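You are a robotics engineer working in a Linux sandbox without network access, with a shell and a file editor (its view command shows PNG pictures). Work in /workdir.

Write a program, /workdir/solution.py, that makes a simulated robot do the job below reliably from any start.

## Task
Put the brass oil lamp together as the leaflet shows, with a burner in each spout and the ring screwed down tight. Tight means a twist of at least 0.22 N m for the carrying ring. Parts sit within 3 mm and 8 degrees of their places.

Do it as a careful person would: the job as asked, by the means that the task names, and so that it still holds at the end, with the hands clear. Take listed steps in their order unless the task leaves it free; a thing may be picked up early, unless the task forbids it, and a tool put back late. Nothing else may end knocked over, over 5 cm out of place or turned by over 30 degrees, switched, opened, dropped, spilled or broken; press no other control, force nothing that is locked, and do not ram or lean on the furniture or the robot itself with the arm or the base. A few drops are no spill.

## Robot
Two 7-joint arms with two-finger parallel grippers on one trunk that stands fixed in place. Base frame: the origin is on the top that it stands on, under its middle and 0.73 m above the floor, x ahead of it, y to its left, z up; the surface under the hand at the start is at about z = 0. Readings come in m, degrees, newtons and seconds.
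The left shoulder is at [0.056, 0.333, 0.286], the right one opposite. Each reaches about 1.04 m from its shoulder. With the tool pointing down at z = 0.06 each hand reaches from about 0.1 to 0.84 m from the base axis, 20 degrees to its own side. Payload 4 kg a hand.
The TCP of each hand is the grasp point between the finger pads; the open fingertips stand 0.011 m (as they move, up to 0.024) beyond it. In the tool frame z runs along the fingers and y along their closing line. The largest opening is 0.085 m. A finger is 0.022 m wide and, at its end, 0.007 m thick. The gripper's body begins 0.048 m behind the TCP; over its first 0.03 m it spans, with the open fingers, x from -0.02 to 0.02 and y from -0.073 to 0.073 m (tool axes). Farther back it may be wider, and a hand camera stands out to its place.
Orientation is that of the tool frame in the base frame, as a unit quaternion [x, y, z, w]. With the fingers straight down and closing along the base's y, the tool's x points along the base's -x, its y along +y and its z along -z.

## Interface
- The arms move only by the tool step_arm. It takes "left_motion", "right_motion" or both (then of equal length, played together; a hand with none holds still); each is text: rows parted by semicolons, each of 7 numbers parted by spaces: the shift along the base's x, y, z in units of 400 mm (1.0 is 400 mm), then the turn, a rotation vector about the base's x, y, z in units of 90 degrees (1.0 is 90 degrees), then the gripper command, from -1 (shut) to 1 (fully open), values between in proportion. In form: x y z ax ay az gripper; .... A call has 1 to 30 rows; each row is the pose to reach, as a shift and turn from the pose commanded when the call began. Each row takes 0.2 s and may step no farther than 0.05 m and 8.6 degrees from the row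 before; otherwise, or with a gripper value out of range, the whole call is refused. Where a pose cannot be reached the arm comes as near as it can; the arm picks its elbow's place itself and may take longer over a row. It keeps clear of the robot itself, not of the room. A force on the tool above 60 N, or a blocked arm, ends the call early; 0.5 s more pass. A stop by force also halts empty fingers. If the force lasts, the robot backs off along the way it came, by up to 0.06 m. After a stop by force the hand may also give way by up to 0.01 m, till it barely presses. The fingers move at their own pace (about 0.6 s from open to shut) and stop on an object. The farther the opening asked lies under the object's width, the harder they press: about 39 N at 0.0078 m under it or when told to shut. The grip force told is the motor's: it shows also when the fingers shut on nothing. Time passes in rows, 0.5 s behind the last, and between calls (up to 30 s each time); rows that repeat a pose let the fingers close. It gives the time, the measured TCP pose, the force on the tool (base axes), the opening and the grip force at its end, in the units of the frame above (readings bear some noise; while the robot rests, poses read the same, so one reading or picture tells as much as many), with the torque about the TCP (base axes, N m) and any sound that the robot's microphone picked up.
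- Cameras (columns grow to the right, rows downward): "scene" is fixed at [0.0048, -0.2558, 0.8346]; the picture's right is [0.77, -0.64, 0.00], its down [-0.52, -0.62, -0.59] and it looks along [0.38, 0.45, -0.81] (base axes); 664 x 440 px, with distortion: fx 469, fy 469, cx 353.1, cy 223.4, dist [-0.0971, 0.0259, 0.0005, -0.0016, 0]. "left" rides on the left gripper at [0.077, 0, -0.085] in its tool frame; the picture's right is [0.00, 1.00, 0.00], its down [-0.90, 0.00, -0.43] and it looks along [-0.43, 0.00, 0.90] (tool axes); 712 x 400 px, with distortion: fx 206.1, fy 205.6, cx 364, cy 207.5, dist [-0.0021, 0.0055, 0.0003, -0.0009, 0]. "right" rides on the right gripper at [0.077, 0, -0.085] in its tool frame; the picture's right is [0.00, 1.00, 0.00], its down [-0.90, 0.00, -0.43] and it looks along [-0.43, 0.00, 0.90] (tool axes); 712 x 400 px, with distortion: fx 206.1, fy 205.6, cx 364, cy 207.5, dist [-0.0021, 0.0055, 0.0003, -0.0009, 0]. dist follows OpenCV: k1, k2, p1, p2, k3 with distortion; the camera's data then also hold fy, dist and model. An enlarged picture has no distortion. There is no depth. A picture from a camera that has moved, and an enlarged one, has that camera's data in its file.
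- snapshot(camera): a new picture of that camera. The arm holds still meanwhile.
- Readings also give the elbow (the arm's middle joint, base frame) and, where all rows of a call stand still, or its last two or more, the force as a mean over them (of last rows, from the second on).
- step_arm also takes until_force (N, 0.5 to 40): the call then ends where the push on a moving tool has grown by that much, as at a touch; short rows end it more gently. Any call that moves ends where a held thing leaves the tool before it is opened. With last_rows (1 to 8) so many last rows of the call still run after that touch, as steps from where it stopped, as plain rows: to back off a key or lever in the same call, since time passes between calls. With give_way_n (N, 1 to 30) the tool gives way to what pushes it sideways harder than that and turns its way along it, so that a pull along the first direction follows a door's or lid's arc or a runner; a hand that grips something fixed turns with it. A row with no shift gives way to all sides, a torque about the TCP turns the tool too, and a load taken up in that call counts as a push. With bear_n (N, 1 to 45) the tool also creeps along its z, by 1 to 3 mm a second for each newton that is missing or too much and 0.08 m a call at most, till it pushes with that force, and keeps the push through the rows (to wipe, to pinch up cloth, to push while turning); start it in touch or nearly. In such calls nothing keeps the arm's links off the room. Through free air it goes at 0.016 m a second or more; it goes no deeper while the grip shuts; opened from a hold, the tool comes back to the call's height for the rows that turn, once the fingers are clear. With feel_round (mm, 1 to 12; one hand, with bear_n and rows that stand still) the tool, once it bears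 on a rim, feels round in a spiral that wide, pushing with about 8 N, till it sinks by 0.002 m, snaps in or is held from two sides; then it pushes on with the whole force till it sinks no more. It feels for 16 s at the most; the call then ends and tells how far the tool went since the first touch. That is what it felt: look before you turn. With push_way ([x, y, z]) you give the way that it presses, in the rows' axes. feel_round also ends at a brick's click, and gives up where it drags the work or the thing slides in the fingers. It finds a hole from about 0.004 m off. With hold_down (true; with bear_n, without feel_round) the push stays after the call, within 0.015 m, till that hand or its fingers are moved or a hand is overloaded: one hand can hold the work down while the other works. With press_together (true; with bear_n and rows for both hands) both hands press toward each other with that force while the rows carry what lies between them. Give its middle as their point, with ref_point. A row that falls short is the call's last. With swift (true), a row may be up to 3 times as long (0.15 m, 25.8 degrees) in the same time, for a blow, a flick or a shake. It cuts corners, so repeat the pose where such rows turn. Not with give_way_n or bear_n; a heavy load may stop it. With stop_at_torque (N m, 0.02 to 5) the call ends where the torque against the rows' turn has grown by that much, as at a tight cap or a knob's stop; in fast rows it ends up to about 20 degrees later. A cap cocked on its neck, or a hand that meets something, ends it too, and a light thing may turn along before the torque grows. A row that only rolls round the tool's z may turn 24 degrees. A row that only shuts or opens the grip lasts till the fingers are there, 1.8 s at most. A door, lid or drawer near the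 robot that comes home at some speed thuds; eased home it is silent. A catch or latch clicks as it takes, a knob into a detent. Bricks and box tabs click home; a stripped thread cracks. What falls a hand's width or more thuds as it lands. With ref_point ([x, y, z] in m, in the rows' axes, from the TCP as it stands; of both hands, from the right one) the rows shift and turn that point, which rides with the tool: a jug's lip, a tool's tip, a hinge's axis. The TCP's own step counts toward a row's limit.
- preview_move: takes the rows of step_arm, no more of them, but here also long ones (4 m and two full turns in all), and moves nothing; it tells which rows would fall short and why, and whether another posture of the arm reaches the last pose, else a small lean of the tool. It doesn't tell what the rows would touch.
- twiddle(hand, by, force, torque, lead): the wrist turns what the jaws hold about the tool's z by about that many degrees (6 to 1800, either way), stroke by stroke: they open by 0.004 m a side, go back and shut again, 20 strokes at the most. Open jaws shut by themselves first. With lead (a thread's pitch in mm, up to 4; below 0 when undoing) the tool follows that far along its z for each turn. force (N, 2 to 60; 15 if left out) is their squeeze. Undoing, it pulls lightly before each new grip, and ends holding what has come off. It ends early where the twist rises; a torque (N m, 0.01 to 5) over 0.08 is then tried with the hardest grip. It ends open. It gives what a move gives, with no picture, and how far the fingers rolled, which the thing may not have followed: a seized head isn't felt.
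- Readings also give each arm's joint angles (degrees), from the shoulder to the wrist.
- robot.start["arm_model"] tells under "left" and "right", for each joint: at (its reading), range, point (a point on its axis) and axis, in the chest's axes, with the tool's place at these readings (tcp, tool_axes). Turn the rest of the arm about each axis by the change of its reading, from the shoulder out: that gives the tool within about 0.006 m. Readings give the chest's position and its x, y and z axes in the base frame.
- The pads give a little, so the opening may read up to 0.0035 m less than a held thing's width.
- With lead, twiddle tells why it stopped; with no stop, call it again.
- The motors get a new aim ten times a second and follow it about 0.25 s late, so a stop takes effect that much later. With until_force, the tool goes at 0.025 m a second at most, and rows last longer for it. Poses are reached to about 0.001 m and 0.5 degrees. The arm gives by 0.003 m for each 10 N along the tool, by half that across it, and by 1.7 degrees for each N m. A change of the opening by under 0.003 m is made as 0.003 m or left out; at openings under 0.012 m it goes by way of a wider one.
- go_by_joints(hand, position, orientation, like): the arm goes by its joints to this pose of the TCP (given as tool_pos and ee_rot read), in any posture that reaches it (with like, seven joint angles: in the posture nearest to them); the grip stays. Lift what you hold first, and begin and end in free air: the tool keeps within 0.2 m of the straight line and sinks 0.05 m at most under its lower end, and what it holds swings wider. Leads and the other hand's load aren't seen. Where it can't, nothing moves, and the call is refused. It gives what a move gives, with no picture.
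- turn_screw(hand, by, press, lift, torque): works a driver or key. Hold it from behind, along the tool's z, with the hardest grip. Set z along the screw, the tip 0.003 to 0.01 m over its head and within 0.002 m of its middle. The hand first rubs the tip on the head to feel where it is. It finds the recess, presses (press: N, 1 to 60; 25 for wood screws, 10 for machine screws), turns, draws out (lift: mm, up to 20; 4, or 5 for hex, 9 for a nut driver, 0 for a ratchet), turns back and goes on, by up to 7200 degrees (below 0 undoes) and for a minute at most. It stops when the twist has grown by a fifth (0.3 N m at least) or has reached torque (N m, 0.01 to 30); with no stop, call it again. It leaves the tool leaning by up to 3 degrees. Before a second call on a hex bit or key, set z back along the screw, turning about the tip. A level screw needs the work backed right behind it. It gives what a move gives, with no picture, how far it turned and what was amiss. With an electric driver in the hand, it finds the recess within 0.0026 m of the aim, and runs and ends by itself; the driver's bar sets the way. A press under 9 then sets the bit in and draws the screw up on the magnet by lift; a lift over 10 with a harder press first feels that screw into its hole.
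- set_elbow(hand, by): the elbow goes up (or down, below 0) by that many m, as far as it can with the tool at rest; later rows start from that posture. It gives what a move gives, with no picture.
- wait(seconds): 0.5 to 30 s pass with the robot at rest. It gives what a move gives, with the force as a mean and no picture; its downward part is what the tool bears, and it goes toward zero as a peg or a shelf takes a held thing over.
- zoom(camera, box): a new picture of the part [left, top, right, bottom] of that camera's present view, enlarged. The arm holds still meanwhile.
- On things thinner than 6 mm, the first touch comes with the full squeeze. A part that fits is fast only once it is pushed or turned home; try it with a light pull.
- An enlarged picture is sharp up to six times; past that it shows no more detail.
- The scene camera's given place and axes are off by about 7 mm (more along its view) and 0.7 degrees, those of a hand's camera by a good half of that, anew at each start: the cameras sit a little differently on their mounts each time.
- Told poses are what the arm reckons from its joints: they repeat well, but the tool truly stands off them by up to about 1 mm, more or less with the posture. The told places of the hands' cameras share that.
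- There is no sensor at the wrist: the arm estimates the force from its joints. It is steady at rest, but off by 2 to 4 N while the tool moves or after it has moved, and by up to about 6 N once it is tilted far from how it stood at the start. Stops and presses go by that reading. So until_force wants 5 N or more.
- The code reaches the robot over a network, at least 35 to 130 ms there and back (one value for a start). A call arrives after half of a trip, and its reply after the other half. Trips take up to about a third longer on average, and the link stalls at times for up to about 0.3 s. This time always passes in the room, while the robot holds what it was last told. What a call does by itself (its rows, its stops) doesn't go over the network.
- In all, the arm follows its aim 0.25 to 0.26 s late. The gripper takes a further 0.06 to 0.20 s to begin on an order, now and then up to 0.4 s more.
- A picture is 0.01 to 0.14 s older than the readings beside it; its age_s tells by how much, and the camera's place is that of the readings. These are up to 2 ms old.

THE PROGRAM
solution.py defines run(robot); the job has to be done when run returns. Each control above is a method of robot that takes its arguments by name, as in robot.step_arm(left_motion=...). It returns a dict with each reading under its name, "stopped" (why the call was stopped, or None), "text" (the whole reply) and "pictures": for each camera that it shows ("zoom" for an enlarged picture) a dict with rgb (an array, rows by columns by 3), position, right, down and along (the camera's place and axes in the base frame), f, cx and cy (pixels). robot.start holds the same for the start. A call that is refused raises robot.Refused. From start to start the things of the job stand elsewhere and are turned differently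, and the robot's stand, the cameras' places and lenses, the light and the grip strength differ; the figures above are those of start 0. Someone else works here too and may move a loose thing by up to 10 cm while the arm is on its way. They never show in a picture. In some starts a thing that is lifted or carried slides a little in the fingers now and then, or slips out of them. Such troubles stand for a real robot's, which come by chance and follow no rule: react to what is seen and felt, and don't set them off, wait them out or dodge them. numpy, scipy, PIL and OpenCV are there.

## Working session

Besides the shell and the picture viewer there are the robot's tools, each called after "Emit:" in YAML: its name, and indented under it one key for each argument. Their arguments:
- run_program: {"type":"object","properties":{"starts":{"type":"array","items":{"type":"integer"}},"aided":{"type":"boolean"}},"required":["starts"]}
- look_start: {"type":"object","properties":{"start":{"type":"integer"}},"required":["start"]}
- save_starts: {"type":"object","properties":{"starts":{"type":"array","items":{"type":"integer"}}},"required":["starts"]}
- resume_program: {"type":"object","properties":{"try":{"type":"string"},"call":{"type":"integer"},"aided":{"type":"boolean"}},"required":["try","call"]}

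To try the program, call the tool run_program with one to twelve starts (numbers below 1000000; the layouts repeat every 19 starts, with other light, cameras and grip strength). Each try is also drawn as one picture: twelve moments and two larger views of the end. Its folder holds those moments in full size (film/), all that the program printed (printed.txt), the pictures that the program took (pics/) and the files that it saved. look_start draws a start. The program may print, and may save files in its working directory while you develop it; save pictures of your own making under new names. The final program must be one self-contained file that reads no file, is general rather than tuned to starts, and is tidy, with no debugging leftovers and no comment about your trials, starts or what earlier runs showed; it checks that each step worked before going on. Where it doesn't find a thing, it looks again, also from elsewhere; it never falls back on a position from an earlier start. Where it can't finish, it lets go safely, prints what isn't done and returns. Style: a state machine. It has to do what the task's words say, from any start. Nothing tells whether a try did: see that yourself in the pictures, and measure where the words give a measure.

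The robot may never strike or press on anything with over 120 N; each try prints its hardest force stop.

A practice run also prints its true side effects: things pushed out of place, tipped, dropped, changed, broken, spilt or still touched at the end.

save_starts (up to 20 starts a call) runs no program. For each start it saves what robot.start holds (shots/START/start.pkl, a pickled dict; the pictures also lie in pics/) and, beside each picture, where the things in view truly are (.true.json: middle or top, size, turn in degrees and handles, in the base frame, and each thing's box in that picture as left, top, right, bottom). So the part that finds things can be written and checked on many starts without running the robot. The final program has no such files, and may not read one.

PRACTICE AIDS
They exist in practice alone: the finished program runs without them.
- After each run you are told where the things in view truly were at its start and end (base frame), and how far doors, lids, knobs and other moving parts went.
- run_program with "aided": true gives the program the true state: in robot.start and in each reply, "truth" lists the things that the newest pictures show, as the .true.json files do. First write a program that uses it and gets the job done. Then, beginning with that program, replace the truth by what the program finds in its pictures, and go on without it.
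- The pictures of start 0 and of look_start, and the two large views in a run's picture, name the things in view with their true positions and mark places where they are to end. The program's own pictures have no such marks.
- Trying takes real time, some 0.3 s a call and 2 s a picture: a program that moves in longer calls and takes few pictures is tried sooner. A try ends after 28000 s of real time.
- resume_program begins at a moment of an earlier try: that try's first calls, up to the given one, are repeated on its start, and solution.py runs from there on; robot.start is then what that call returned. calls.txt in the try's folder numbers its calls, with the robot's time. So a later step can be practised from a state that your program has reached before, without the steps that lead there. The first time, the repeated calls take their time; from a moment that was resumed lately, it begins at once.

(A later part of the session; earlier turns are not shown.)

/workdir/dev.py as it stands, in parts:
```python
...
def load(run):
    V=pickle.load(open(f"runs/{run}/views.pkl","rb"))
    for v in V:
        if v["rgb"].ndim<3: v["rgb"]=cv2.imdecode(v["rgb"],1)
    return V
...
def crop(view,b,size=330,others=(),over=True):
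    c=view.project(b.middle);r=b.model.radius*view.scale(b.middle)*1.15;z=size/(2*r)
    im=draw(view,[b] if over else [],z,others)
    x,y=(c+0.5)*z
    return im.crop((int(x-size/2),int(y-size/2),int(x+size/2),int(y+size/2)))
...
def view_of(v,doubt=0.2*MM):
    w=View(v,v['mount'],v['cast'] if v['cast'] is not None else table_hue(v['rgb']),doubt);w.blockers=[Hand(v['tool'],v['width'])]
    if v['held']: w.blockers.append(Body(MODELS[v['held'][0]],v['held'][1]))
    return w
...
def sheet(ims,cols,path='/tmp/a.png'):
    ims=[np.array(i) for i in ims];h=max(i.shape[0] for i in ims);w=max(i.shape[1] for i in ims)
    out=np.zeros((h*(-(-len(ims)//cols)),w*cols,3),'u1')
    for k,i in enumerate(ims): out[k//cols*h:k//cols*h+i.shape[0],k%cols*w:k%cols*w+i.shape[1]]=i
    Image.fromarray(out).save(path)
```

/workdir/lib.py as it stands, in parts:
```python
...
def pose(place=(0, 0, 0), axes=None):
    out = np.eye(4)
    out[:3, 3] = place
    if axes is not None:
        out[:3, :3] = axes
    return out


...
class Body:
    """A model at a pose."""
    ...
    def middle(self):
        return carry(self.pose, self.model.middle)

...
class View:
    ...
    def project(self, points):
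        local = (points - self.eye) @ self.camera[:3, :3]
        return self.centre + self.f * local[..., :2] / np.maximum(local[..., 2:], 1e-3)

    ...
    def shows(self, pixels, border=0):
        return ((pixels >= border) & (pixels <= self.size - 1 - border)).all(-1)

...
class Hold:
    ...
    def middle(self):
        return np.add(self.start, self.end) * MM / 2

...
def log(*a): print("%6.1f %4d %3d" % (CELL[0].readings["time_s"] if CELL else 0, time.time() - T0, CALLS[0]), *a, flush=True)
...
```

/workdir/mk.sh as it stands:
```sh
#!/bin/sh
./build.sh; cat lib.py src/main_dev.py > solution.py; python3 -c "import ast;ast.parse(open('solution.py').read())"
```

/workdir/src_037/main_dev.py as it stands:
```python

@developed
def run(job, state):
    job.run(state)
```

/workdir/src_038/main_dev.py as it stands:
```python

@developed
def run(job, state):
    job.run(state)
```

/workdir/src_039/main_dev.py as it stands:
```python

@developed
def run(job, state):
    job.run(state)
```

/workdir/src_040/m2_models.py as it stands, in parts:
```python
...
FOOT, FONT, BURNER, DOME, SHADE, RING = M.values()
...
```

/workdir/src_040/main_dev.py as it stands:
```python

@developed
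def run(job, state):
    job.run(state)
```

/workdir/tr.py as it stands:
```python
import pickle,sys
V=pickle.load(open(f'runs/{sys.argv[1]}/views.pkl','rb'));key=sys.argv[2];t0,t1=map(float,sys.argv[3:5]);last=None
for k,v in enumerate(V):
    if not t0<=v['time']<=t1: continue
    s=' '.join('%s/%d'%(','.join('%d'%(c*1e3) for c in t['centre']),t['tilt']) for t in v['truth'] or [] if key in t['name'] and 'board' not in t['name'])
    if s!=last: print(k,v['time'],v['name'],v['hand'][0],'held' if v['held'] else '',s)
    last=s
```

```bash
cd /workdir && export PYTHONPATH=$PYTHONPATH:/workdir && cat src/m2_models.py && python - <<'E'
from dev import *
V=load('040_start40')
ims=[]
for k in (169,183,185,187):
    v=V[k]; w=view_of(v)
    b=Body(BURNER,pose((0.3817,-0.1265,0.124)))
    if w.shows(w.project(b.middle[None]))[0]: ims.append(crop(w,Body(DOME,pose((0.3817,-0.1265,0.115))),330,over=False))
for f in ('09_964s','10_1128s','11_1277s'):
    im=Image.open(f'runs/040_start40/film/{f}.png').convert('RGB');print(im.size)
    W,H=im.size; ims.append(im.crop((int(W*.46),int(H*.2),int(W*.66),int(H*.2+W*.2))).resize((330,330),Image.LANCZOS))
sheet(ims,4)
E
```

```text
# ---------------------------------------------------------------- the things of the job (mm)

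QUARTERS = [turn("z", 90 * k) for k in range(4)]
HALVES = QUARTERS[::2]

SHAPES = dict(
    foot=[(0, 0), (62, 0), (62, 5), (52, 6), (47, 16), (18, 31), (10, 41), (15, 44.5), (9, 50), (17, 68), (10, 88), (16, 93), (16, 100), (4, 100), (4, 207), (3.8, 207.3), (3.8, 220.5), (3.2, 222), (0, 222)],
    font=[(4.5, 0), (14.5, 0), (15, 3), (26, 12.7), (26, 31.4), (23.8, 37), (19, 40.5), (22, 43), (22, 46), (4.5, 46)],
    arm=[(24, 11), (47.5, 13.4), (59, 17.7), (59, 28), (24, 28)],
    spout=[(0, 15), (4.5, 15), (9.5, 20.5), (9.5, 34), (6, 34), (5, 32.5), (5, 22), (0, 22)],
    burner=[(0, 0), (2.7, 0), (4.5, 2.6), (4.5, 10), (8, 10), (8, 12.3), (7, 13), (7, 23.6), (8, 24.6), (8, 26.3), (2.8, 28), (0, 28)],
    dome=[(4.5, 0), (23, 0), (23, 1.5), (18.3, 9.6), (8, 15), (12, 20), (12, 33), (8, 37), (11, 40), (4.5, 40)],
    hub=[(4.5, 0), (13, 0), (13, 2.5), (12, 3.5), (12, 19), (13, 20), (13, 24), (4.5, 24)],
    shield=[(0, 1), (16, 8.2), (24, 27), (24, 45), (10, 42), (0, 48), (-10, 42), (-24, 45), (-24, 27), (-16, 8.2)],
    socket=[(4.2, 0), (11, 0), (11, 4), (9, 6), (9, 19), (4.6, 23.4), (0, 24), (0, 16), (4.2, 16)],
    loop=[(13, -4), (21, -4), (22, 0), (21, 4), (13, 4), (12, 0)],
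    branch=[(10, 12), (30, 7), (46.4, 17.6), (63.5, 17.6)],
    fontx=[(5, 66.5)], shadex=[(0.8, 63.6), (2.5, 0)], ringx=[(42, 0)],
)


def build(s):
    path = [(x, 0, z) for x, z in s["branch"]]
    return dict(
        foot=Model("foot", [Solid(s["foot"])], 0, stands=True),
        font=Model("font", [Solid(s["font"])] + [Solid(s["arm"], s["fontx"][0][0], q) for q in QUARTERS]
                   + [Solid(s["spout"], None, q @ pose((s["fontx"][0][1] * MM, 0, 0))) for q in QUARTERS], 4),
        burner=Model("burner", [Solid(s["burner"]), bar((0, 0, 27.5), (0, 0, 34), 2.7, seen=False)], 0, 0.5 * MM),
        dome=Model("dome", [Solid(s["dome"])], 0),
        shade=Model("shade holder", [Solid(s["hub"])]
                    + [Solid(s["shield"], s["shadex"][0][0], h @ pose((s["shadex"][0][1] * MM, 0, 0)) @ turn("z", 90)) for h in HALVES]
                    + [bar(a, b, s["shadex"][1][0], h) for h in HALVES for a, b in zip(path, path[1:])], 2),
        ring=Model("ring", [Solid(s["socket"]), Solid(s["loop"], None, pose((0, 0, s["ringx"][0][0] * MM)) @ turn("x", 90))], 2))



M = build(SHAPES)
FOOT, FONT, BURNER, DOME, SHADE, RING = M.values()

# Each part's height on the foot (a burner's: on the font), and how far it slides on to get there, in m.
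ROD_TOP, THREAD_LENGTH, SPOUT_REACH = 0.222, 0.015, 0.0665
STACK = {part: (height, ROD_TOP - height) for part, height in ((FONT, 0.1), (DOME, 0.146), (SHADE, 0.186), (RING, 0.21))}
STACK[BURNER] = (0.024, 0.01)


def board(name, pegs):
    return Model(name, [block((-125, 125), (-80, 80), (0, 16))]
                 + [bar((x, y, 15), (x, y, 26), 3.2, seen=False) for x, y in pegs], 2, 3 * MM, "wood", True)


BURNER_BOARD = board("burner board", [(60, 0), (-70, -50)])
PEGGED_BOARD = board("pegged board", [(85, 0), (-30, 0)])
LEAFLET = Model("leaflet", [Solid([(-96, 0), (-93, 0), (55, 263), (52, 265)], 210),
                            Solid([(-90, 0), (96, 0), (96, 4), (54, 255)], 208, seen=False)], 1, 4 * MM, "paper", True,
                beside=np.array([(-110, y, 0) for y in range(-210, 211, 35)]
                                + [(-96 + 0.56 * z, y, z) for y in (-228, 228) for z in range(0, 160, 30)]) * MM)
LEAFLET_STRIP = np.array([(-96, -210, 0), (-96, 210, 0), (-57, 210, 70), (-57, -210, 70)]) * MM
MAST = Body(Model("mast", [bar((0, 0, 0), (0, 0, 100), 52), block((-40, 35), (-100, 100), (70, 130)),
                           bar((0, 0, 0), (0, 0, 900), 30)], gap=20 * MM), np.eye(4))
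PEDESTALS = [Body(Model("arm", [bar((0, 0, 0), (0, 0, 220), 49), bar((0, 0, 180), (0, 0, 335), 75)], gap=20 * MM),
                  pose((0.06, y, 0))) for y in (-0.33, 0.33)]
LIMB = Model("limb", [bar((0, 0, -50), (0, 0, 400), 75)], gap=20 * MM)
ANYTHING = Body(Model("anything", [block((100, 800), (-600, 600), (0, 270))], gap=50 * MM), np.eye(4))
ROOM = Model("room", [bar((0, 0, -300), (0, 0, 0), 170)], gap=50 * MM)
(640, 400)
(640, 400)
(640, 400)
```

View /tmp/a.png

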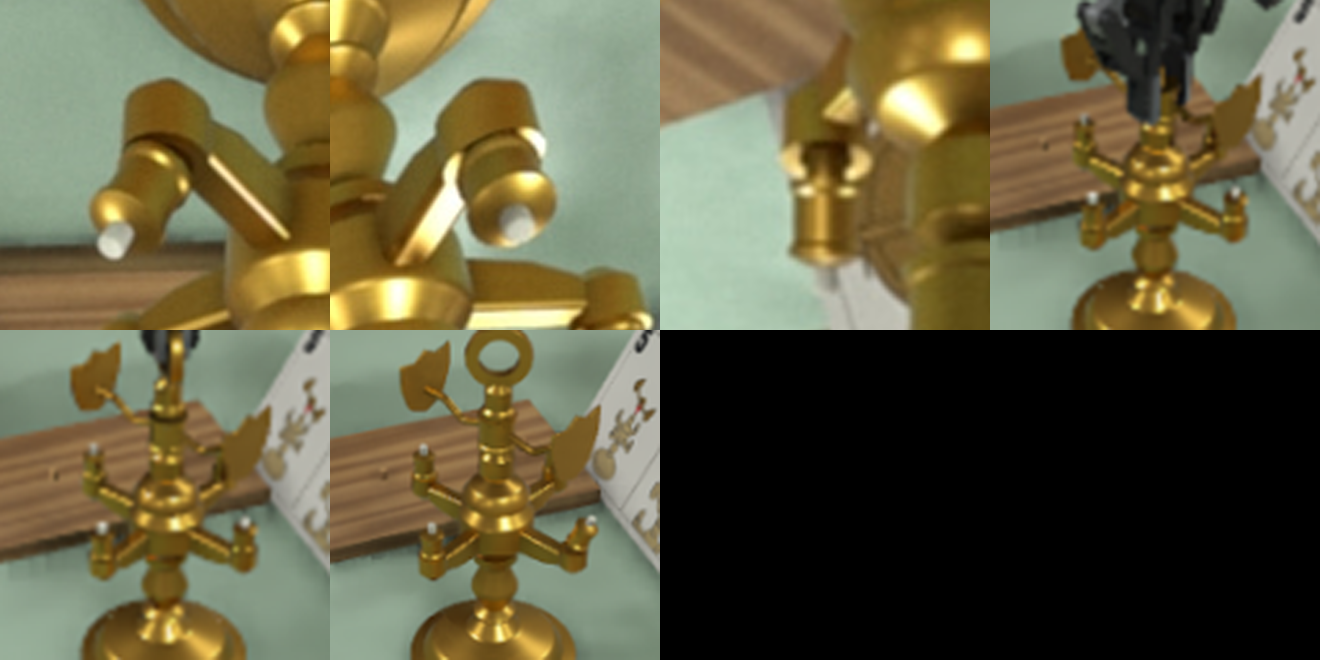

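```bash
cd /workdir && python tr.py 040_start44 wick 1100 1600 | cut -c1-150; awk '$1>1270' runs/040_start44/log.txt | grep -v "travel\|  grip \|stopped: touch" | sed 's/np.float64//g; s/  */ /g' | cut -c1-150 | head -70
```

```text
197 1107.8 PICK r  442,141,141/0 314,177,141/0 360,96,141/0 395,222,141/0
204 1332.7 CHECK r  441,142,141/0 315,179,141/0 370,55,8/90 397,223,141/0
224 1434.0 PICK r held 441,142,141/0 315,179,141/0 371,55,43/90 397,223,141/0
225 1440.1 AIM r held 441,142,141/0 315,179,141/0 180,12,323/90 397,223,141/0
226 1443.5 AIM r held 441,142,141/0 315,179,141/0 181,12,33/90 397,223,141/0
227 1454.0 CHOOSE r  441,142,141/0 315,179,141/0 181,12,8/90 397,223,141/0
234 1476.3 PICK r held 441,142,141/0 315,179,141/0 181,12,42/90 397,223,141/0
235 1485.1 AIM r held 441,142,141/0 315,179,141/0 362,96,337/1 397,223,141/0
236 1489.9 AIM r held 441,142,141/0 315,179,141/0 311,21,176/1 397,223,141/0
237 1492.7 AIM r held 441,142,141/0 315,179,141/0 461,45,175/1 397,223,141/0
238 1495.1 AIM r held 441,142,141/0 315,179,141/0 362,95,175/0 397,223,141/0
240 1515.5 RELEASE r  441,142,141/0 315,179,141/0 359,97,141/0 397,223,141/0
1270.1 1288 691 turned 179 total 1151 z 274.3 wrist 115 [-3.4 -3.6 12.2] [ 0.17 -0.01 0.12] 0.0077
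1270.1 1288 691 == SCREW
1280.1 1295 695 before [-1.3 -1.9 0.8]
1281.8 1298 696 regrip [-1. -2. 0.8]
1283.6 1303 697 stopped: stopped in row 5 (right hand): the torque grew by the amount asked; the commanded pose is now the measured one [377.08 160.14
1283.6 1303 697 turned 29 total 1180 z 274.1 wrist -24 [-3.8 -3.1 1.4] [ 0.4 -0.37 0. ] 0.0077
1283.6 1303 697 == TIGHTEN
1286.7 1311 699 turned 3 total 1183 z 274.0 wrist -21 [-4.8 -5.4 18.8] [ 0.17 -0.33 -0.02] 0.0077
1287.7 1314 700 turned 3 total 1186 z 273.9 wrist -18 [-4.1 -5.6 18.1] [ 0.27 -0.23 -0.01] 0.0077
1288.6 1316 701 turned 3 total 1189 z 273.9 wrist -16 [-2.7 -5.8 17.8] [ 0.34 -0.08 -0.08] 0.0077
1289.5 1319 702 turned 3 total 1192 z 273.8 wrist -13 [-3.3 -5.7 17.6] [ 0.34 -0.16 0.05] 0.0077
1290.5 1322 703 turned 3 total 1195 z 273.8 wrist -10 [-3.9 -5.6 18.8] [ 0.16 -0.13 0.15] 0.0077
1291.4 1324 704 turned 3 total 1198 z 273.8 wrist -7 [-2.8 -5.3 19.3] [0.08 0.01 0.04] 0.0077
1292.4 1327 705 turned 3 total 1201 z 273.8 wrist -4 [-3.5 -5.9 18.4] [ 0.1 -0.23 0.16] 0.0077
1293.3 1329 706 turned 3 total 1204 z 273.7 wrist -2 [-4.5 -5.9 17.4] [ 0.17 -0.26 0.02] 0.0077
1294.3 1332 707 turned 3 total 1207 z 273.7 wrist 1 [-4.8 -5.5 17.5] [ 0.08 -0.3 0.18] 0.0077
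1294.3 1332 707 == SCREW
1298.1 1335 710 before [-1.1 0.2 -0.4]
1299.5 1338 711 regrip [-1.8 0. -0.8]
1305.0 1352 712 turned 129 total 1336 z 274.5 wrist 119 [-2.1 -2.8 11.1] [ 0.08 -0.08 0.03] 0.0077
1305.0 1352 712 == SCREW
1314.8 1359 716 before [-1.6 0.4 0.2]
1316.3 1362 717 regrip [-1.7 -0.1 0.1]
1321.1 1374 718 stopped: stopped in row 18 (right hand): the torque grew by the amount asked; the commanded pose is now the measured one [375.98 160.0
1321.1 1374 718 turned 116 total 1452 z 273.7 wrist 61 [-0.9 -0.4 1.1] [ 0.01 -0.03 -0.11] 0.0081
1321.1 1374 718 == TIGHTEN
1324.2 1381 720 turned 2 total 1454 z 273.5 wrist 62 [-3.1 -6.7 20.8] [ 0. -0.08 0.43] 0.0081
1325.1 1382 721 turned 3 total 1457 z 273.4 wrist 65 [-3. -6. 19.2] [-0.05 -0.23 0.57] 0.0084
1326.0 1384 722 turned 3 total 1460 z 269.6 wrist 68 [-1.6 -3.7 15.1] [-0.22 -0.15 0.55] 0.0084
1330.5 1388 724 == CHECK
1343.4 1398 732 refit foot 0.93 0.95 [0.33 0.99 0.96] 0.2 deg
1343.4 1398 732 lamp [0.33 0.99 0.96] 0.0 deg
1343.4 1398 732 on lamp? font 0.96 0.98 [376.97 160.93 100.11] -107
1343.4 1398 732 on lamp? burner 0.38 0.12 [357.91 97.04 124.01] -107
1343.4 1398 732 on lamp? burner 0.86 0.92 [439.91 142.12 123.63] -17
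1343.4 1398 732 on lamp? burner 0.91 0.93 [395.62 223.96 123.53] 73
1343.4 1398 732 on lamp? burner 0.78 0.88 [313.31 179.42 123.79] 163
1343.4 1398 732 on lamp? dome 0.95 1.00 [376.62 160.4 145.11] 0
1343.4 1399 732 on lamp? shade holder 0.88 0.85 [377.4 160.73 185.43] 163
1343.4 1399 732 on lamp? ring 0.93 0.98 [376.88 160.14 209.55] -11
1343.4 1399 732 TROUBLE a burner is not on the lamp
1343.4 1399 732 == RECOVER
1348.8 1401 734 == SURVEY
1386.5 1433 768 refit foot 0.97 0.95 [ 1.01 -0.2 -0.17] 0.1 deg
1386.5 1433 768 lamp [ 1.01 -0.2 -0.17] 0.0 deg
1386.5 1434 768 on lamp? font 0.96 1.00 [377.99 160.76 99.79] -106
1386.5 1434 768 on lamp? burner 0.29 0.12 [358.88 96.72 123.49] -106
1386.5 1434 768 on lamp? burner 0.95 0.93 [441.52 142.11 123.27] -16
1386.5 1434 768 on lamp? burner 0.93 0.92 [396.74 224.16 123.29] 73
1386.5 1434 768 on lamp? burner 0.84 0.92 [314.46 179.29 123.12] 163
1386.5 1434 768 on lamp? dome 0.88 0.95 [377.82 159.89 145.24] 0
1386.5 1434 768 on lamp? shade holder 0.96 0.98 [378.44 160.34 185.07] 163
1386.5 1435 768 on lamp? ring 0.98 1.00 [378.09 159.92 209.38] -11
1386.5 1435 768 found burner [369.39 55.07 6.97] 110
1386.5 1435 768 == CHOOSE
1397.7 1443 776 inspect burner [(0.99)] [370.71 55.04 7.87] 90.0
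1397.7 1443 776 == PLAN
1397.7 1455 776 plan burner False right 9.4 [163. 10.69 7.96] 90
1397.7 1455 776 == PICK
1425.0 1469 782 refit burner 0.94 0.98 [-1.12 0.13 -0.62] 5.2 deg
1426.9 1471 784 refit burner 0.98 0.98 [-0.24 0.01 -0.17] 4.4 deg
1430.3 1473 786 at grip [ 0.32 -0.25 -0.07] mm [-0.03 0.15 0.24] deg [-2. -1.8 1.6]
1431.6 1474 787 shut 0.0152 21.4 [-1.9 -1.7 1.5] [ 0.29 -0.16 -0.06] mm [-0.03 0.15 0.24] deg
1434.0 1477 789 in hand burner 0.92 [-0.01 0.13 0.09] mm [ 0.01 -0.11 -0.09] deg 0.0152
1434.0 1477 789 == AIM
1434.0 1477 789 seat cost 1.8 [163. 10.69 7.96]
1443.5 1487 793 in hand burner 0.93 [0.04 0.16 0.14] mm [ 0.01 -0.46 -0.06] deg 0.0152
1443.5 1487 793 == INSERT
1448.7 1491 796 lower -9.0 -> -0.3 [-0.25 -0.41] [-2.2 -1.9 3.7] [ 0.37 -0.16 0.24]
1448.7 1491 796 == RELEASE
```

```bash
cd /workdir && python - <<'E'
import glob,re
for d in sorted(glob.glob('runs/03[5-9]_*')+glob.glob('runs/04*')):
    try: L=open(d+'/log.txt').read().splitlines()
    except: continue
    seg=[];on=False
    for l in L:
        if '== TIGHTEN' in l: on=True; seg=[]
        elif '==' in l: on=False
        m=re.search(r'turned (-?\d+) +total (\d+) z ([\d.]+) wrist (-?\d+) \[(.*?)\] \[(.*?)\] ([\d.]+)',l)
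        if m and on: 
            f=[float(x) for x in m[5].split()];t=[float(x) for x in m[6].split()]
            seg.append('%.1f/%.2f/%.0f,%.0f'%(float(m[3]),t[2],(f[0]**2+f[1]**2)**.5,f[2]))
    if seg: print(d[5:],sum('slipped' in l for l in L),' '.join(seg[-5:]))
E
```

```text
037_start24 0 280.4/0.37/3,18 280.4/0.34/2,19 280.4/0.34/4,18 280.3/0.37/5,19 280.3/0.37/4,19
037_start26 0 275.6/0.26/4,20 275.5/0.29/3,21 275.5/0.38/4,21 275.4/0.46/4,21 275.4/0.44/3,17
037_start28 0 275.7/0.40/5,22 275.7/0.54/7,22 275.6/0.48/5,20 275.6/0.59/6,20 275.1/0.60/6,19
037_start32 0 275.7/0.39/6,19 275.6/0.49/7,19 275.6/0.42/7,19 275.5/0.49/6,18 275.1/0.57/7,18
037_start33 0 275.8/0.48/6,21 275.8/0.59/6,21
037_start35 1 274.7/0.66/5,20 274.7/0.52/5,18
037_start37 0 276.4/0.27/7,20 276.3/0.41/8,21 276.3/0.45/7,21
038_start19 1 274.5/0.48/4,20 274.4/0.44/5,20
038_start20 1 275.4/0.17/4,17 275.3/0.33/3,17 275.2/0.45/5,17
038_start21 0 275.0/0.27/5,18 275.0/0.25/5,19 275.0/0.34/5,19 274.9/0.39/5,19 274.9/0.54/5,19
038_start25 0 275.4/0.30/3,21 275.4/0.34/3,21 275.4/0.48/4,20 275.3/0.55/3,20
038_start27 0 277.1/0.48/5,19 277.1/0.47/4,19
038_start29 0 274.8/0.46/4,19 274.7/0.44/4,19
039_start30 0 275.1/0.16/4,20 275.1/0.35/4,20 275.1/0.41/4,20 275.1/0.44/3,20
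039_start41 0 274.4/0.20/5,21 274.3/0.06/5,22 274.4/0.08/5,21 274.3/0.25/6,21 273.5/0.31/5,19
039_start42 0 277.4/0.28/5,19 277.4/0.36/5,20 277.4/0.47/4,18
039_start45 0 276.3/0.58/4,19 276.2/0.37/5,19
039_start47 2 275.7/0.60/5,19 273.4/0.73/3,16
039_start53 0 276.3/0.18/6,19 276.2/0.31/6,18 276.2/0.28/6,18 276.2/0.48/5,19 276.2/0.38/6,19
040_start38 0 275.8/0.35/7,19 275.7/0.35/5,19 275.7/0.43/6,19 275.6/0.49/6,20
040_start39 2 274.5/0.33/5,19 274.4/0.17/5,18 274.4/0.22/6,18 274.3/0.43/6,19 274.2/0.40/6,20
040_start40 1 274.9/0.10/4,20 274.7/0.27/4,20 274.7/0.31/4,22
040_start43 0 275.1/0.35/7,19 275.0/0.46/5,17
040_start44 3 273.5/0.43/7,21 273.4/0.57/7,19 269.6/0.55/4,15
040_start46 0 276.7/0.27/5,20 276.7/0.33/4,20 276.7/0.43/4,19 276.7/0.58/5,20
040_start50 0 274.4/0.53/5,20 274.4/0.62/4,18
040_start55 1 276.2/0.50/1,19 276.2/0.43/1,18
```

```bash
cd /workdir && printf 'def run(robot):\n    print(robot.start["time_s"])\n' > solution.py && sed -n '600,620p' runs/040_start40/calls.txt | cut -c1-130
```

```text
600 1211.5 s step_arm
601 1212.9 s step_arm
602 1218.6 s step_arm
603 1220.6 s step_arm
604 1226.6 s step_arm
605 1227.4 s step_arm
606 1228.8 s step_arm
607 1230.3 s step_arm
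608 1236.3 s step_arm
609 1238.4 s step_arm
610 1239.4 s step_arm
611 1240.4 s step_arm
612 1241.4 s step_arm
613 1243.2 s step_arm
614 1245.7 s step_arm
615 1248.7 s step_arm
616 1248.8 s zoom
617 1250.2 s step_arm
618 1250.2 s zoom
619 1253.4 s step_arm
620 1253.5 s zoom
```

Emit:
resume_program:
  try: "040_start40"
  call: 610

```text
start 40: the program ran to its end; ended at 1246 s after 0 calls; force stops 0; side effects: velon foot is still touched; picture: runs/041_start40/film.png
truly, at the start (base frame, m): lamp foot middle [0.348, -0.068, 0.111], turned -5.0 degrees; lamp font middle [0.288, 0.137, 0.039], turned 75.0 degrees; wick burner middle [0.283, -0.15, 0.008], turned -180.0 degrees; wick burner middle [0.19, -0.251, 0.017], turned 168.0 degrees; wick burner middle [0.356, -0.152, 0.008], turned 2.0 degrees; wick burner middle [0.309, -0.393, 0.017], turned -163.0 degrees; font dome middle [0.427, 0.192, 0.036], turned 150.0 degrees; shade holder middle [0.434, -0.334, 0.04], turned -103.0 degrees; carrying ring middle [0.312, -0.233, 0.024], turned 25.0 degrees; lamp leaflet middle [0.604, -0.042, 0.133], turned -89.0 degrees; burner board middle [0.387, -0.257, 0.013], turned -89.0 degrees; pegged board middle [0.378, 0.163, 0.013], turned -89.0 degrees
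truly, at the end (base frame, m): lamp foot middle [0.349, -0.068, 0.111], turned -5.0 degrees; lamp font middle [0.349, -0.068, 0.123], turned 120.0 degrees; wick burner middle [0.382, -0.126, 0.141], turned 177.0 degrees; wick burner middle [0.316, -0.01, 0.141], turned -121.0 degrees; wick burner middle [0.292, -0.101, 0.141], turned -57.0 degrees; wick burner middle [0.406, -0.036, 0.141], turned -82.0 degrees; font dome middle [0.412, 0.233, 0.036], turned 138.0 degrees; shade holder middle [0.349, -0.068, 0.174], turned -64.0 degrees; carrying ring middle [0.354, -0.516, 0.008], turned 84.0 degrees; lamp leaflet middle [0.606, -0.042, 0.133], turned -88.0 degrees; burner board middle [0.389, -0.252, 0.013], turned -89.0 degrees; pegged board middle [0.379, 0.163, 0.013], turned -89.0 degrees
1246.4
```

```bash
cd /workdir && ./mk.sh && wc -l solution.py && python - <<'E'
import pickle,glob,numpy as np
for d in sorted(glob.glob('runs/03[7-9]_*')+glob.glob('runs/040*')):
    try: V=pickle.load(open(d+'/views.pkl','rb'))
    except Exception: continue
    k=next((k for k,v in enumerate(V) if v['name']=='CHECK'),None)
    if k is None or not V[k]['truth']: continue
    def B(v): return [t for t in v['truth'] if 'wick' in t['name']]
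    def Y(v,n): return next((t['yaw'] for t in v['truth'] if t['name']==n),np.nan)
    a,b=B(V[k-1]),B(V[k]); out=[]
    if len(a)!=len(b): print(d,len(a),len(b)); continue
    f=(Y(V[k],'lamp font')-Y(V[k-1],'lamp font')+180)%360-180
    print(d[5:],'font %.0f foot %.0f'%(f,(Y(V[k],'lamp foot')-Y(V[k-1],'lamp foot')+180)%360-180),[round((y['yaw']-x['yaw']-f+180)%360-180) for x,y in zip(a,b)],[round(y['tilt']) for y in b])
E
```

```text
2412 solution.py
037_start24 font -1 foot 0 [1, 0, 1, 1] [0, 0, 0, 0]
037_start26 font 0 foot 0 [0, 0, 0, 0] [0, 0, 0, 0]
037_start28 font -1 foot 0 [6, 0, 0, 1] [0, 0, 0, 0]
037_start32 font -1 foot -1 [0, 0, 0, 0] [0, 0, 0, 0]
037_start33 font -1 foot 0 [1, 1, 1, 1] [0, 0, 0, 0]
037_start35 font 0 foot 0 [-1, 0, 0, 0] [0, 0, 0, 0]
037_start37 font 0 foot 0 [0, 0, -1, 0] [0, 0, 0, 0]
038_start19 font 0 foot 0 [-1, 3, 0, -9] [0, 0, 0, 0]
038_start20 font 0 foot 0 [0, -4, 12, -11] [0, 0, 0, 0]
038_start21 font -2 foot -1 [0, 1, 0, 0] [0, 0, 0, 0]
038_start25 font 0 foot 0 [0, 0, 0, 0] [0, 0, 0, 0]
038_start27 font 0 foot 0 [0, 0, -1, 0] [0, 0, 0, 0]
038_start29 font -1 foot 0 [1, 1, 1, 1] [0, 0, 0, 0]
039_start30 font -1 foot -1 [0, 0, 0, 1] [0, 0, 0, 0]
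039_start41 font 0 foot -1 [0, -1, 0, 0] [0, 0, 0, 0]
039_start42 font 0 foot 0 [-1, 0, 0, -1] [0, 0, 0, 0]
039_start45 font 1 foot 1 [0, -1, -1, -1] [0, 0, 0, 0]
039_start47 font 0 foot 0 [-1, -1, 0, -1] [0, 0, 0, 0]
039_start53 font 0 foot 0 [4, 0, 0, -75] [0, 0, 0, 90]
040_start38 font 0 foot -1 [0, -1, 0, 0] [0, 0, 0, 0]
040_start39 font 0 foot 0 [-1, 0, 0, 0] [0, 0, 0, 0]
040_start40 font 0 foot 0 [-8, 0, -1, 0] [23, 0, 0, 0]
040_start43 font -1 foot -1 [1, 0, 1, 1] [0, 0, 0, 0]
040_start44 font -1 foot -1 [0, 0, -69, 0] [0, 0, 90, 0]
040_start46 font 0 foot 0 [0, 0, 0, 0] [0, 0, 0, 0]
040_start50 font 0 foot 0 [-1, 0, 0, 0] [0, 0, 0, 0]
040_start55 font 0 foot -1 [0, 0, 0, 0] [0, 0, 0, 0]
```

```bash
cd /workdir && python - <<'E'
import glob,re
J='038_start19 038_start20 039_start53 037_start28 040_start40 040_start44'.split()
for d in sorted(glob.glob('runs/03[7-9]_*')+glob.glob('runs/040*'),key=lambda d:d[5:] not in J):
    try: L=open(d+'/log.txt').read().splitlines()
    except: continue
    seg=[];st=''
    for l in L:
        if '==' in l: st=l.split()[-1]
        m=re.search(r'turned (-?\d+) +total (\d+) z ([\d.]+) wrist (-?\d+) \[(.*?)\] \[(.*?)\] ([\d.]+)',l)
        if m and st=='SCREW': seg.append('%s'%m[1]+('' if int(m[2])<1300 else '(%s z%.1f t%.2f)'%(m[2],float(m[3]),float(m[6].split()[2]))))
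        if m and st=='TIGHTEN': seg.append('.')
        if 'torque grew' in l: seg.append('STOP')
    g=[l.split()[5] for l in L if ' shut ' in l]
    if seg: print('JOLT' if d[5:] in J else '    ',d[5:],'grip',g[-1],' '.join(seg).replace('. ','.'))
E
```

```text
JOLT 038_start20 grip 32.0 70 195 179 179 179 179 179 180(1340 z275.2 t-0.08) STOP 109(1449 z275.5 t-0.28) ...
JOLT 037_start28 grip 24.3 70 STOP 35 .........123 174 STOP 93 .........200 STOP 164 .........200 186(1325 z277.0 t0.20) STOP 121(1447 z275.9 t-0.12) .......
JOLT 039_start53 grip 41.0 70 182 182 180 181 180 180 181(1336 z276.0 t-0.02) STOP 109(1445 z276.3 t-0.10) .....
JOLT 038_start19 grip 34.1 STOP 61 .........173 179 179 178 STOP 74 .........200 200 STOP 153(1450 z274.6 t-0.05) ..
JOLT 040_start40 grip 33.4 70 200 178 178 178 179 179 178(1340 z275.2 t-0.12) STOP 104(1444 z274.9 t-0.22) ...
JOLT 040_start44 grip 21.3 70 184 180 STOP 126 .........200 185 179 STOP 29 .........129(1336 z274.5 t0.03) STOP 116(1452 z273.7 t-0.11) ...
     037_start33 grip 32.2 70 189 179 179 179 179 180 180(1335 z275.8 t0.08) STOP 118(1453 z276.0 t0.06) ..
     039_start31 grip 24.5 70
     039_start42 grip 41.8 70 182 179 179 179 178 179 180(1326 z277.2 t-0.01) STOP 128(1454 z277.5 t-0.30) ...
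     039_start41 grip 20.5 70 190 179 STOP 135 .........195 181 179 180(1335 z275.4 t-0.11) STOP 108(1443 z274.9 t-0.36) ........
     039_start45 grip 41.5 69 178 STOP 63 .........200 200 200 200 196(1333 z276.9 t-0.11) STOP 127(1460 z276.3 t-0.34) ..
     038_start27 grip 40.5 70 197 179 179 178 179 179 179(1341 z277.5 t-0.01) STOP 116(1456 z277.2 t-0.23) ..
     037_start35 grip 36.2 STOP 26 ...........200 188 180 180 180 179 180(1347 z275.7 t-0.04) STOP 15(1362 z275.5 t0.05) ...........STOP 60(1455 z274.8 t-0.12) ..
     038_start25 grip 27.7 70 182 180 180 180 180 179 180(1331 z275.6 t0.20) STOP 115(1446 z275.5 t-0.02) ....
     038_start29 grip 31.2 70 179 178 179 179 180 179 180(1325 z274.9 t0.13) STOP 132(1457 z274.9 t-0.21) ..
     039_start47 grip 23.9 70 184 179 179 177 179 179 STOP 77 .........200(1451 z276.5 t0.45) STOP 8(1459 z275.8 t-0.10) ..
     037_start37 grip 35.8 70 188 181 180 181 180 181 180(1341 z276.6 t0.08) STOP 107(1449 z276.5 t-0.14) ...
     037_start26 grip 33.3 70 188 179 180 STOP 56 .........200 200 200(1301 z275.7 t0.02) STOP 142(1442 z275.9 t-0.03) .....
     037_start32 grip 21.1 70 176 STOP 78 .........200 200 200 194 181(1325 z275.0 t0.12) STOP 120(1446 z276.0 t-0.04) .......
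     039_start30 grip 38.7 70 184 180 179 179 178 180 179(1328 z276.1 t0.07) STOP 121(1449 z275.2 t-0.11) ....
     038_start21 grip 31.6 70 187 180 179 179 180 179 180(1333 z275.3 t-0.03) STOP 107(1440 z275.1 t0.03) ......
     039_start36 grip 27.4 70
     037_start24 grip 38.8 70 174 181 181 182 181 182 180(1331 z281.2 t0.01) STOP 117(1448 z280.6 t-0.24) .....
     040_start46 grip 31.6 70 175 178 181 179 180 180 180(1323 z276.6 t0.01) STOP 127(1450 z276.8 t-0.18) ....
     040_start43 grip 23.9 70 STOP 89 .............200 200 STOP 152 ..........189 180 179(1327 z275.5 t-0.18) STOP 44(1372 z275.7 t-0.21) .........STOP 57(1455 z275.9 t-0.36) ..
     040_start55 grip 24.3 70 187 182 182 180 180 180 180(1342 z276.6 t0.02) STOP 111(1453 z276.4 t-0.08) ..
     040_start39 grip 41.8 70 177 179 180 179 180 180 180(1324 z274.2 t0.12) STOP 122(1447 z274.6 t-0.13) .....
     040_start38 grip 23.5 70 186 180 179 179 180 180 180(1334 z275.3 t0.02) STOP 117(1451 z275.9 t-0.09) ....
     040_start50 grip 42.7 70 177 STOP 60 .........200 200 200 200 198(1331 z275.0 t0.21) STOP 130(1461 z274.4 t-0.38) ..
```

```bash
cd /workdir && cat src/m5_grips.py
```

```text
# ---------------------------------------------------------------- choosing a grip

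PLAY = 7 * MM
RELEASE = 5 * MM
STAND_OFF = 0.07
LIFT = 0.035
SLIDE = 9 * MM


@dataclass
class Hold:
    """A stretch of a part that the pads can squeeze (mm): its ends, the closing direction and the width.

    With straight, the fingers have to come along the part's axis.
    """
    start: tuple
    end: tuple
    across: tuple
    width: float
    cost: float = 0.0
    straight: bool = False

    @property
    def middle(self):
        return np.add(self.start, self.end) * MM / 2

    def grips(self, tilt, flip, depth, side):
        """Tool poses in the part's frame, with the stretch's middle that deep between the pads and that far aside."""
        across = unit(np.array(self.across, float))
        down = np.array([1.0, 0.0, 0.0]) if across[2] else -UP
        frame = pose(self.middle, np.c_[np.cross(across, down), across, down])
        grips = frame @ turns("y", tilt) @ turns("z", 180 * flip)
        grips[:, :3, 3] += side[:, None] * grips[:, :3, 0] + (depth[:, None] - fingertip(self.width * MM)) * grips[:, :3, 2]
        return grips

    def covered(self, grips):
        """Share of the stretch that lies well between the pads."""
        points = (np.linspace(self.start, self.end, 9) * MM - grips[:, None, :3, 3]) @ grips[:, :3, :3]
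        depth = fingertip(self.width * MM) - points[..., 2]
        return ramp(np.minimum(np.minimum(depth, 0.037 - depth), 0.011 - np.abs(points[..., 0])), 0, 4 * MM).mean(1)


HOLDS = {
    FONT: [Hold((0, 0, 14), (0, 0, 31), (1, 1, 0), 52)],
    BURNER: [Hold((0, 0, 15), (0, 0, 26), (0, 1, 0), 16), Hold((0, 0, 17), (0, 0, 17), (0, 0, 1), 34, 3)],
    DOME: [Hold((0, 0, 20), (0, 0, 33), (0, 1, 0), 24), Hold((-6, 0, 20), (6, 0, 20), (0, 0, 1), 40, 3)],
    SHADE: [Hold((0, 0, 4), (0, 0, 24), (0, 1, 0), 26), Hold((63.6, 0, 27), (63.6, 0, 43), (1, 0, 0), 2, 2),
            Hold((0, -8, 12), (0, 8, 12), (0, 0, 1), 24, 3)],
    RING: [Hold((0, -4, 42), (0, 4, 42), (1, 0, 0), 44), Hold((0, -4, 32), (0, 4, 32), (0, 0, 1), 64, 3),
           Hold((0, 0, 6), (0, 0, 19), (1, 0, 0), 19, 3), Hold((0, 0, 46), (0, 0, 63), (0, 1, 0), 8, 3)],
}
SCREW_HOLD = Hold((0, 0, 46), (0, 0, 63), (0, 1, 0), 8, straight=True)


def spins(angles, folds):
    """Turns about z by the nearest angles at which a thing with so many folds repeats."""
    return turns("z", np.round(angles * folds / 360) * 360 / folds if folds else angles)


@dataclass
class Seat:
    """Where a part is to go.  entry: how far above that it first meets its guide.

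    folds: at how many turns about the vertical it may sit (0: at any).
    """
    pose: np.ndarray
    entry: float = 0.0
    folds: int = 0

    def spun(self, angles):
        return pose(self.pose[:3, 3]) @ spins(angles, self.folds) @ pose(axes=self.pose[:3, :3])


@dataclass
class Plan:
    """How to move a part: by which hand, from where and to where.

    grip and pinch are the tool's pose and the spot where the pads bear, in the part's frame.
    width is the part's there, and play the room on either side as the fingers come.
    """
    cost: float
    hand: str
    width: float
    play: float
    grip: np.ndarray
    pinch: np.ndarray
    origin: np.ndarray
    seat: Seat


def wary_balls(width, rough, caution):
    """The gripper, swollen the more the farther from its tips.  With rough, only its outermost corners."""
    width = min(width, WIDEST)
    balls = gripper_balls(width).copy()
    balls[:, 3] += 0.05 * caution * (fingertip(width) - balls[:, 2])
    if not rough:
        return balls
    ways = unit(np.array([(x, y, z) for x in (-1, 1) for y in (-1, 1) for z in (-1, 0.5, 1.2, 5)]))
    tips = (balls[:, 3] < 2 * MM) & (np.abs(balls[:, 0]) > 9 * MM)
    return balls[np.union1d((ways @ balls[:, :3].T + balls[:, 3]).argmax(1), np.flatnonzero(tips))]


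def gap(tools, width, bodies, rough=False, caution=1.0):
    """How near the gripper comes to anything at this opening."""
    return clearance(tools, wary_balls(width, rough, caution), bodies, 6 * MM)


def gap_at_seat(tools, width, entry, bodies):
    """The same on the way down to a seat and, opened, on the way back."""
    return np.min([gap(tools @ pose((0, 0, -back)), width + 2 * RELEASE, bodies) for back in (0, 0.025, 0.06)]
                  + [gap(pose(UP * rise) @ tools, width, bodies) for rise in np.arange(0, entry + 0.03, 0.022)], axis=0)


def gap_cost(gaps):
    return 5 * ramp(gaps, 4.5 * MM, 0) ** 2 + 30 * np.sqrt(np.maximum(1 - gaps / MM, 0))


class GripSearch:
    """Random search for a grip by one hold that suits both the part's present place and its seat.

    A candidate is a row of tilt, flip, depth, side, the spin at the part and the spin at the seat.
    caution scales the margins that the gripper keeps on its way to the part.
    """

    def __init__(self, part, hold, seat, others, arms, caution):
        self.part, self.hold, self.seat, self.arms, self.caution = part, hold, seat, arms, caution
        self.width, self.play = hold.width * MM, PLAY * caution
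        self.others = [body for body in others if body is not part]

    def poses(self, rows):
        """The grips before and after their spin, and the part at its seat."""
        bare = self.hold.grips(*rows[:, :4].T)
        return bare, spins(rows[:, 4], self.part.model.folds) @ bare, self.seat.spun(rows[:, 5])

    def gaps(self, picks, places, rough):
        """How near the gripper comes to anything, at the part and at the seat."""
        shut, wide = self.width, self.width + 2 * self.play
        checks = [(picks, wide, self.others), (picks, shut, self.others), (picks, shut + 2 * min(RELEASE, self.play), [self.part])]
        if not rough:
            checks += [(picks @ pose((0, 0, -back)), wide, [*self.others, self.part]) for back in (0.025, 0.06)]
            checks += [(pose(UP * rise) @ picks, shut, self.others) for rise in (LIFT / 2, LIFT)]
        at_seat = gap(places, shut, self.others, rough) if rough else gap_at_seat(places, shut, self.seat.entry, self.others)
        return np.array([np.min([gap(*check, rough, self.caution) for check in checks], axis=0), at_seat])

    def costs(self, rows, rough):
        """Cost of each candidate for each hand.  A good grip would still hold if the part slid down a little."""
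        bare, grips, seats = self.poses(rows)
        ends = np.array([self.part.pose @ grips, seats @ grips])
        leans, covered = np.degrees(np.arccos(np.clip(-ends[:, :, 2, 2], -1, 1))), self.hold.covered(bare)
        bare[:, :3, 3] += SLIDE * np.einsum("nij,nj->ni", bare[:, :3, :3], ends[1, :, 2, :3])
        reserve, gaps = self.hold.covered(bare), self.gaps(*ends, rough)
        costs = (self.hold.cost + 12 * (1 - covered) ** 2 + 60 * ramp(covered, 0.4, 0) + 2 * (1 - reserve) + (rows[:, 3] / 0.011) ** 2
                 + 1.5 * ramp(-ends[1, :, 2, 0], 0.3, 0.9) + (np.square(leans / 60) + 30 * ramp(leans, 86, 110)).sum(0)
                 + gap_cost(gaps).sum(0))
        if rough:
            return costs[None]
        return np.array([costs + (arm.reluctance(ends) + np.minimum(strain_along(hand, ends[:, :, None]).min(-1), 30)).sum(0)
                         for hand, arm in self.arms.items()])

    def evolve(self, rows, keeps, rough, rng):
        """Keeps the best of several kinds and varies them, a few times over; gives rows and costs, the best first."""
        steps = [0, 0, 3 * MM, 0, 25, 50] if self.hold.straight else [10, 0, 3 * MM, 3 * MM, 25, 50]
        costs = self.costs(rows, rough).min(0)
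        for keep, spread in zip(keeps, np.geomspace(1, 0.3, len(keeps))):
            kinds = np.c_[rows[:, 0] // 45, rows[:, 1], rows[:, 4:] % 360 // 90]
            order = varied_best(-costs, kinds, 4)[:keep]
            young = np.repeat(rows[order], 6, axis=0)
            young += rng.normal(size=young.shape) * (rng.random(young.shape) < 0.5) * spread * steps
            rows, costs = np.concatenate([rows[order], young]), np.r_[costs[order], self.costs(young, rough).min(0)]
        order = varied_best(-costs, np.c_[rows[:, 1], rows[:, [0, 4, 5]] % 360 // (15, 45, 45)], 4)
        return rows[order], costs[order]

    def best(self, limit, rng):
        """The best plan, if it costs less than the limit."""
        rows = rng.uniform([-180, 0, 0, -0.01, 0, 0], [180, 2, 0.02, 0.01, 360, 360], (4000, 6))
        rows[:, 1] //= 1
        rows[:, [0, 3]] *= not self.hold.straight
        rows, costs = self.evolve(rows, (200, 200, 200, 200, 200), True, rng)
        if costs[0] > limit + 3:
            return None
        rows, costs = self.evolve(rows[:200], (24, 18, 12, 8, 5), False, rng)
        _, (grip,), (seat,) = self.poses(rows[:1])
        hand = HANDS[self.costs(rows[:1], False).argmin()]
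        log("   grip", self.part.model.name, self.hold.width, "cost %.1f" % costs[0], hand, "gap", self.gaps((self.part.pose @ grip)[None], (seat @ grip)[None], False).ravel() * 1e3, np.round(rows[0] * [1, 1, 1e3, 1e3, 1, 1]), "cover %.2f" % self.hold.covered(self.poses(rows[:1])[0])[0])
        pinch = carry(spins(rows[:1, 4], self.part.model.folds)[0], self.hold.middle)
        plan = Plan(costs[0], hand, self.width, self.play, grip, pinch, self.part.pose, Seat(seat, self.seat.entry, self.seat.folds))
        return plan if plan.cost < limit else None


def plan_move(part, holds, seats, others, arms, limit, caution, rng):
    """A cheap way to bring the part to one of the seats, or None if all cost more than the limit."""
    best = None
    for hold in holds:
        for seat in seats:
            if best is None or best.cost > hold.cost + 9:
                best = GripSearch(part, hold, seat, others, arms, caution).best(best.cost if best else limit, rng) or best
    return best


def ranked_seats(arm, seats, others, wrist=None):
    """The seats, each at a few spins that suit the part as it is held, with their costs; the best first.

    wrist: the angle that the last joint should be near.
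    """
    options = []
    for rank, seat in enumerate(seats):
        angles = np.arange(0, 360, 360 / (seat.folds or 48))
        poses = seat.spun(angles)
        tools = poses @ inverse(arm.held.pose)
        strain = strain_along(arm.hand, np.stack([pose(UP * (seat.entry + 0.03)) @ tools, tools], 1))
        joints = postures(arm.hand, tools)[0]
        if wrist is not None:
            strain = strain + np.abs(joints[..., 6] * JOINT_SIGNS[arm.hand][6] - wrist) / 15
        costs = (strain + np.abs(joints - arm.reading("joint angles"))[..., 3:].sum(-1) / 120).min(1) + 0.4 * rank
        costs += gap_cost(gap_at_seat(tools, max(arm.held_width, 0), seat.entry, others) + MM)
        options += [(Seat(poses[k], seat.entry, seat.folds), costs[k]) for k in varied_best(-costs, angles[:, None] // 45, 30)[:3]]
    return sorted(options, key=lambda option: option[1])
```

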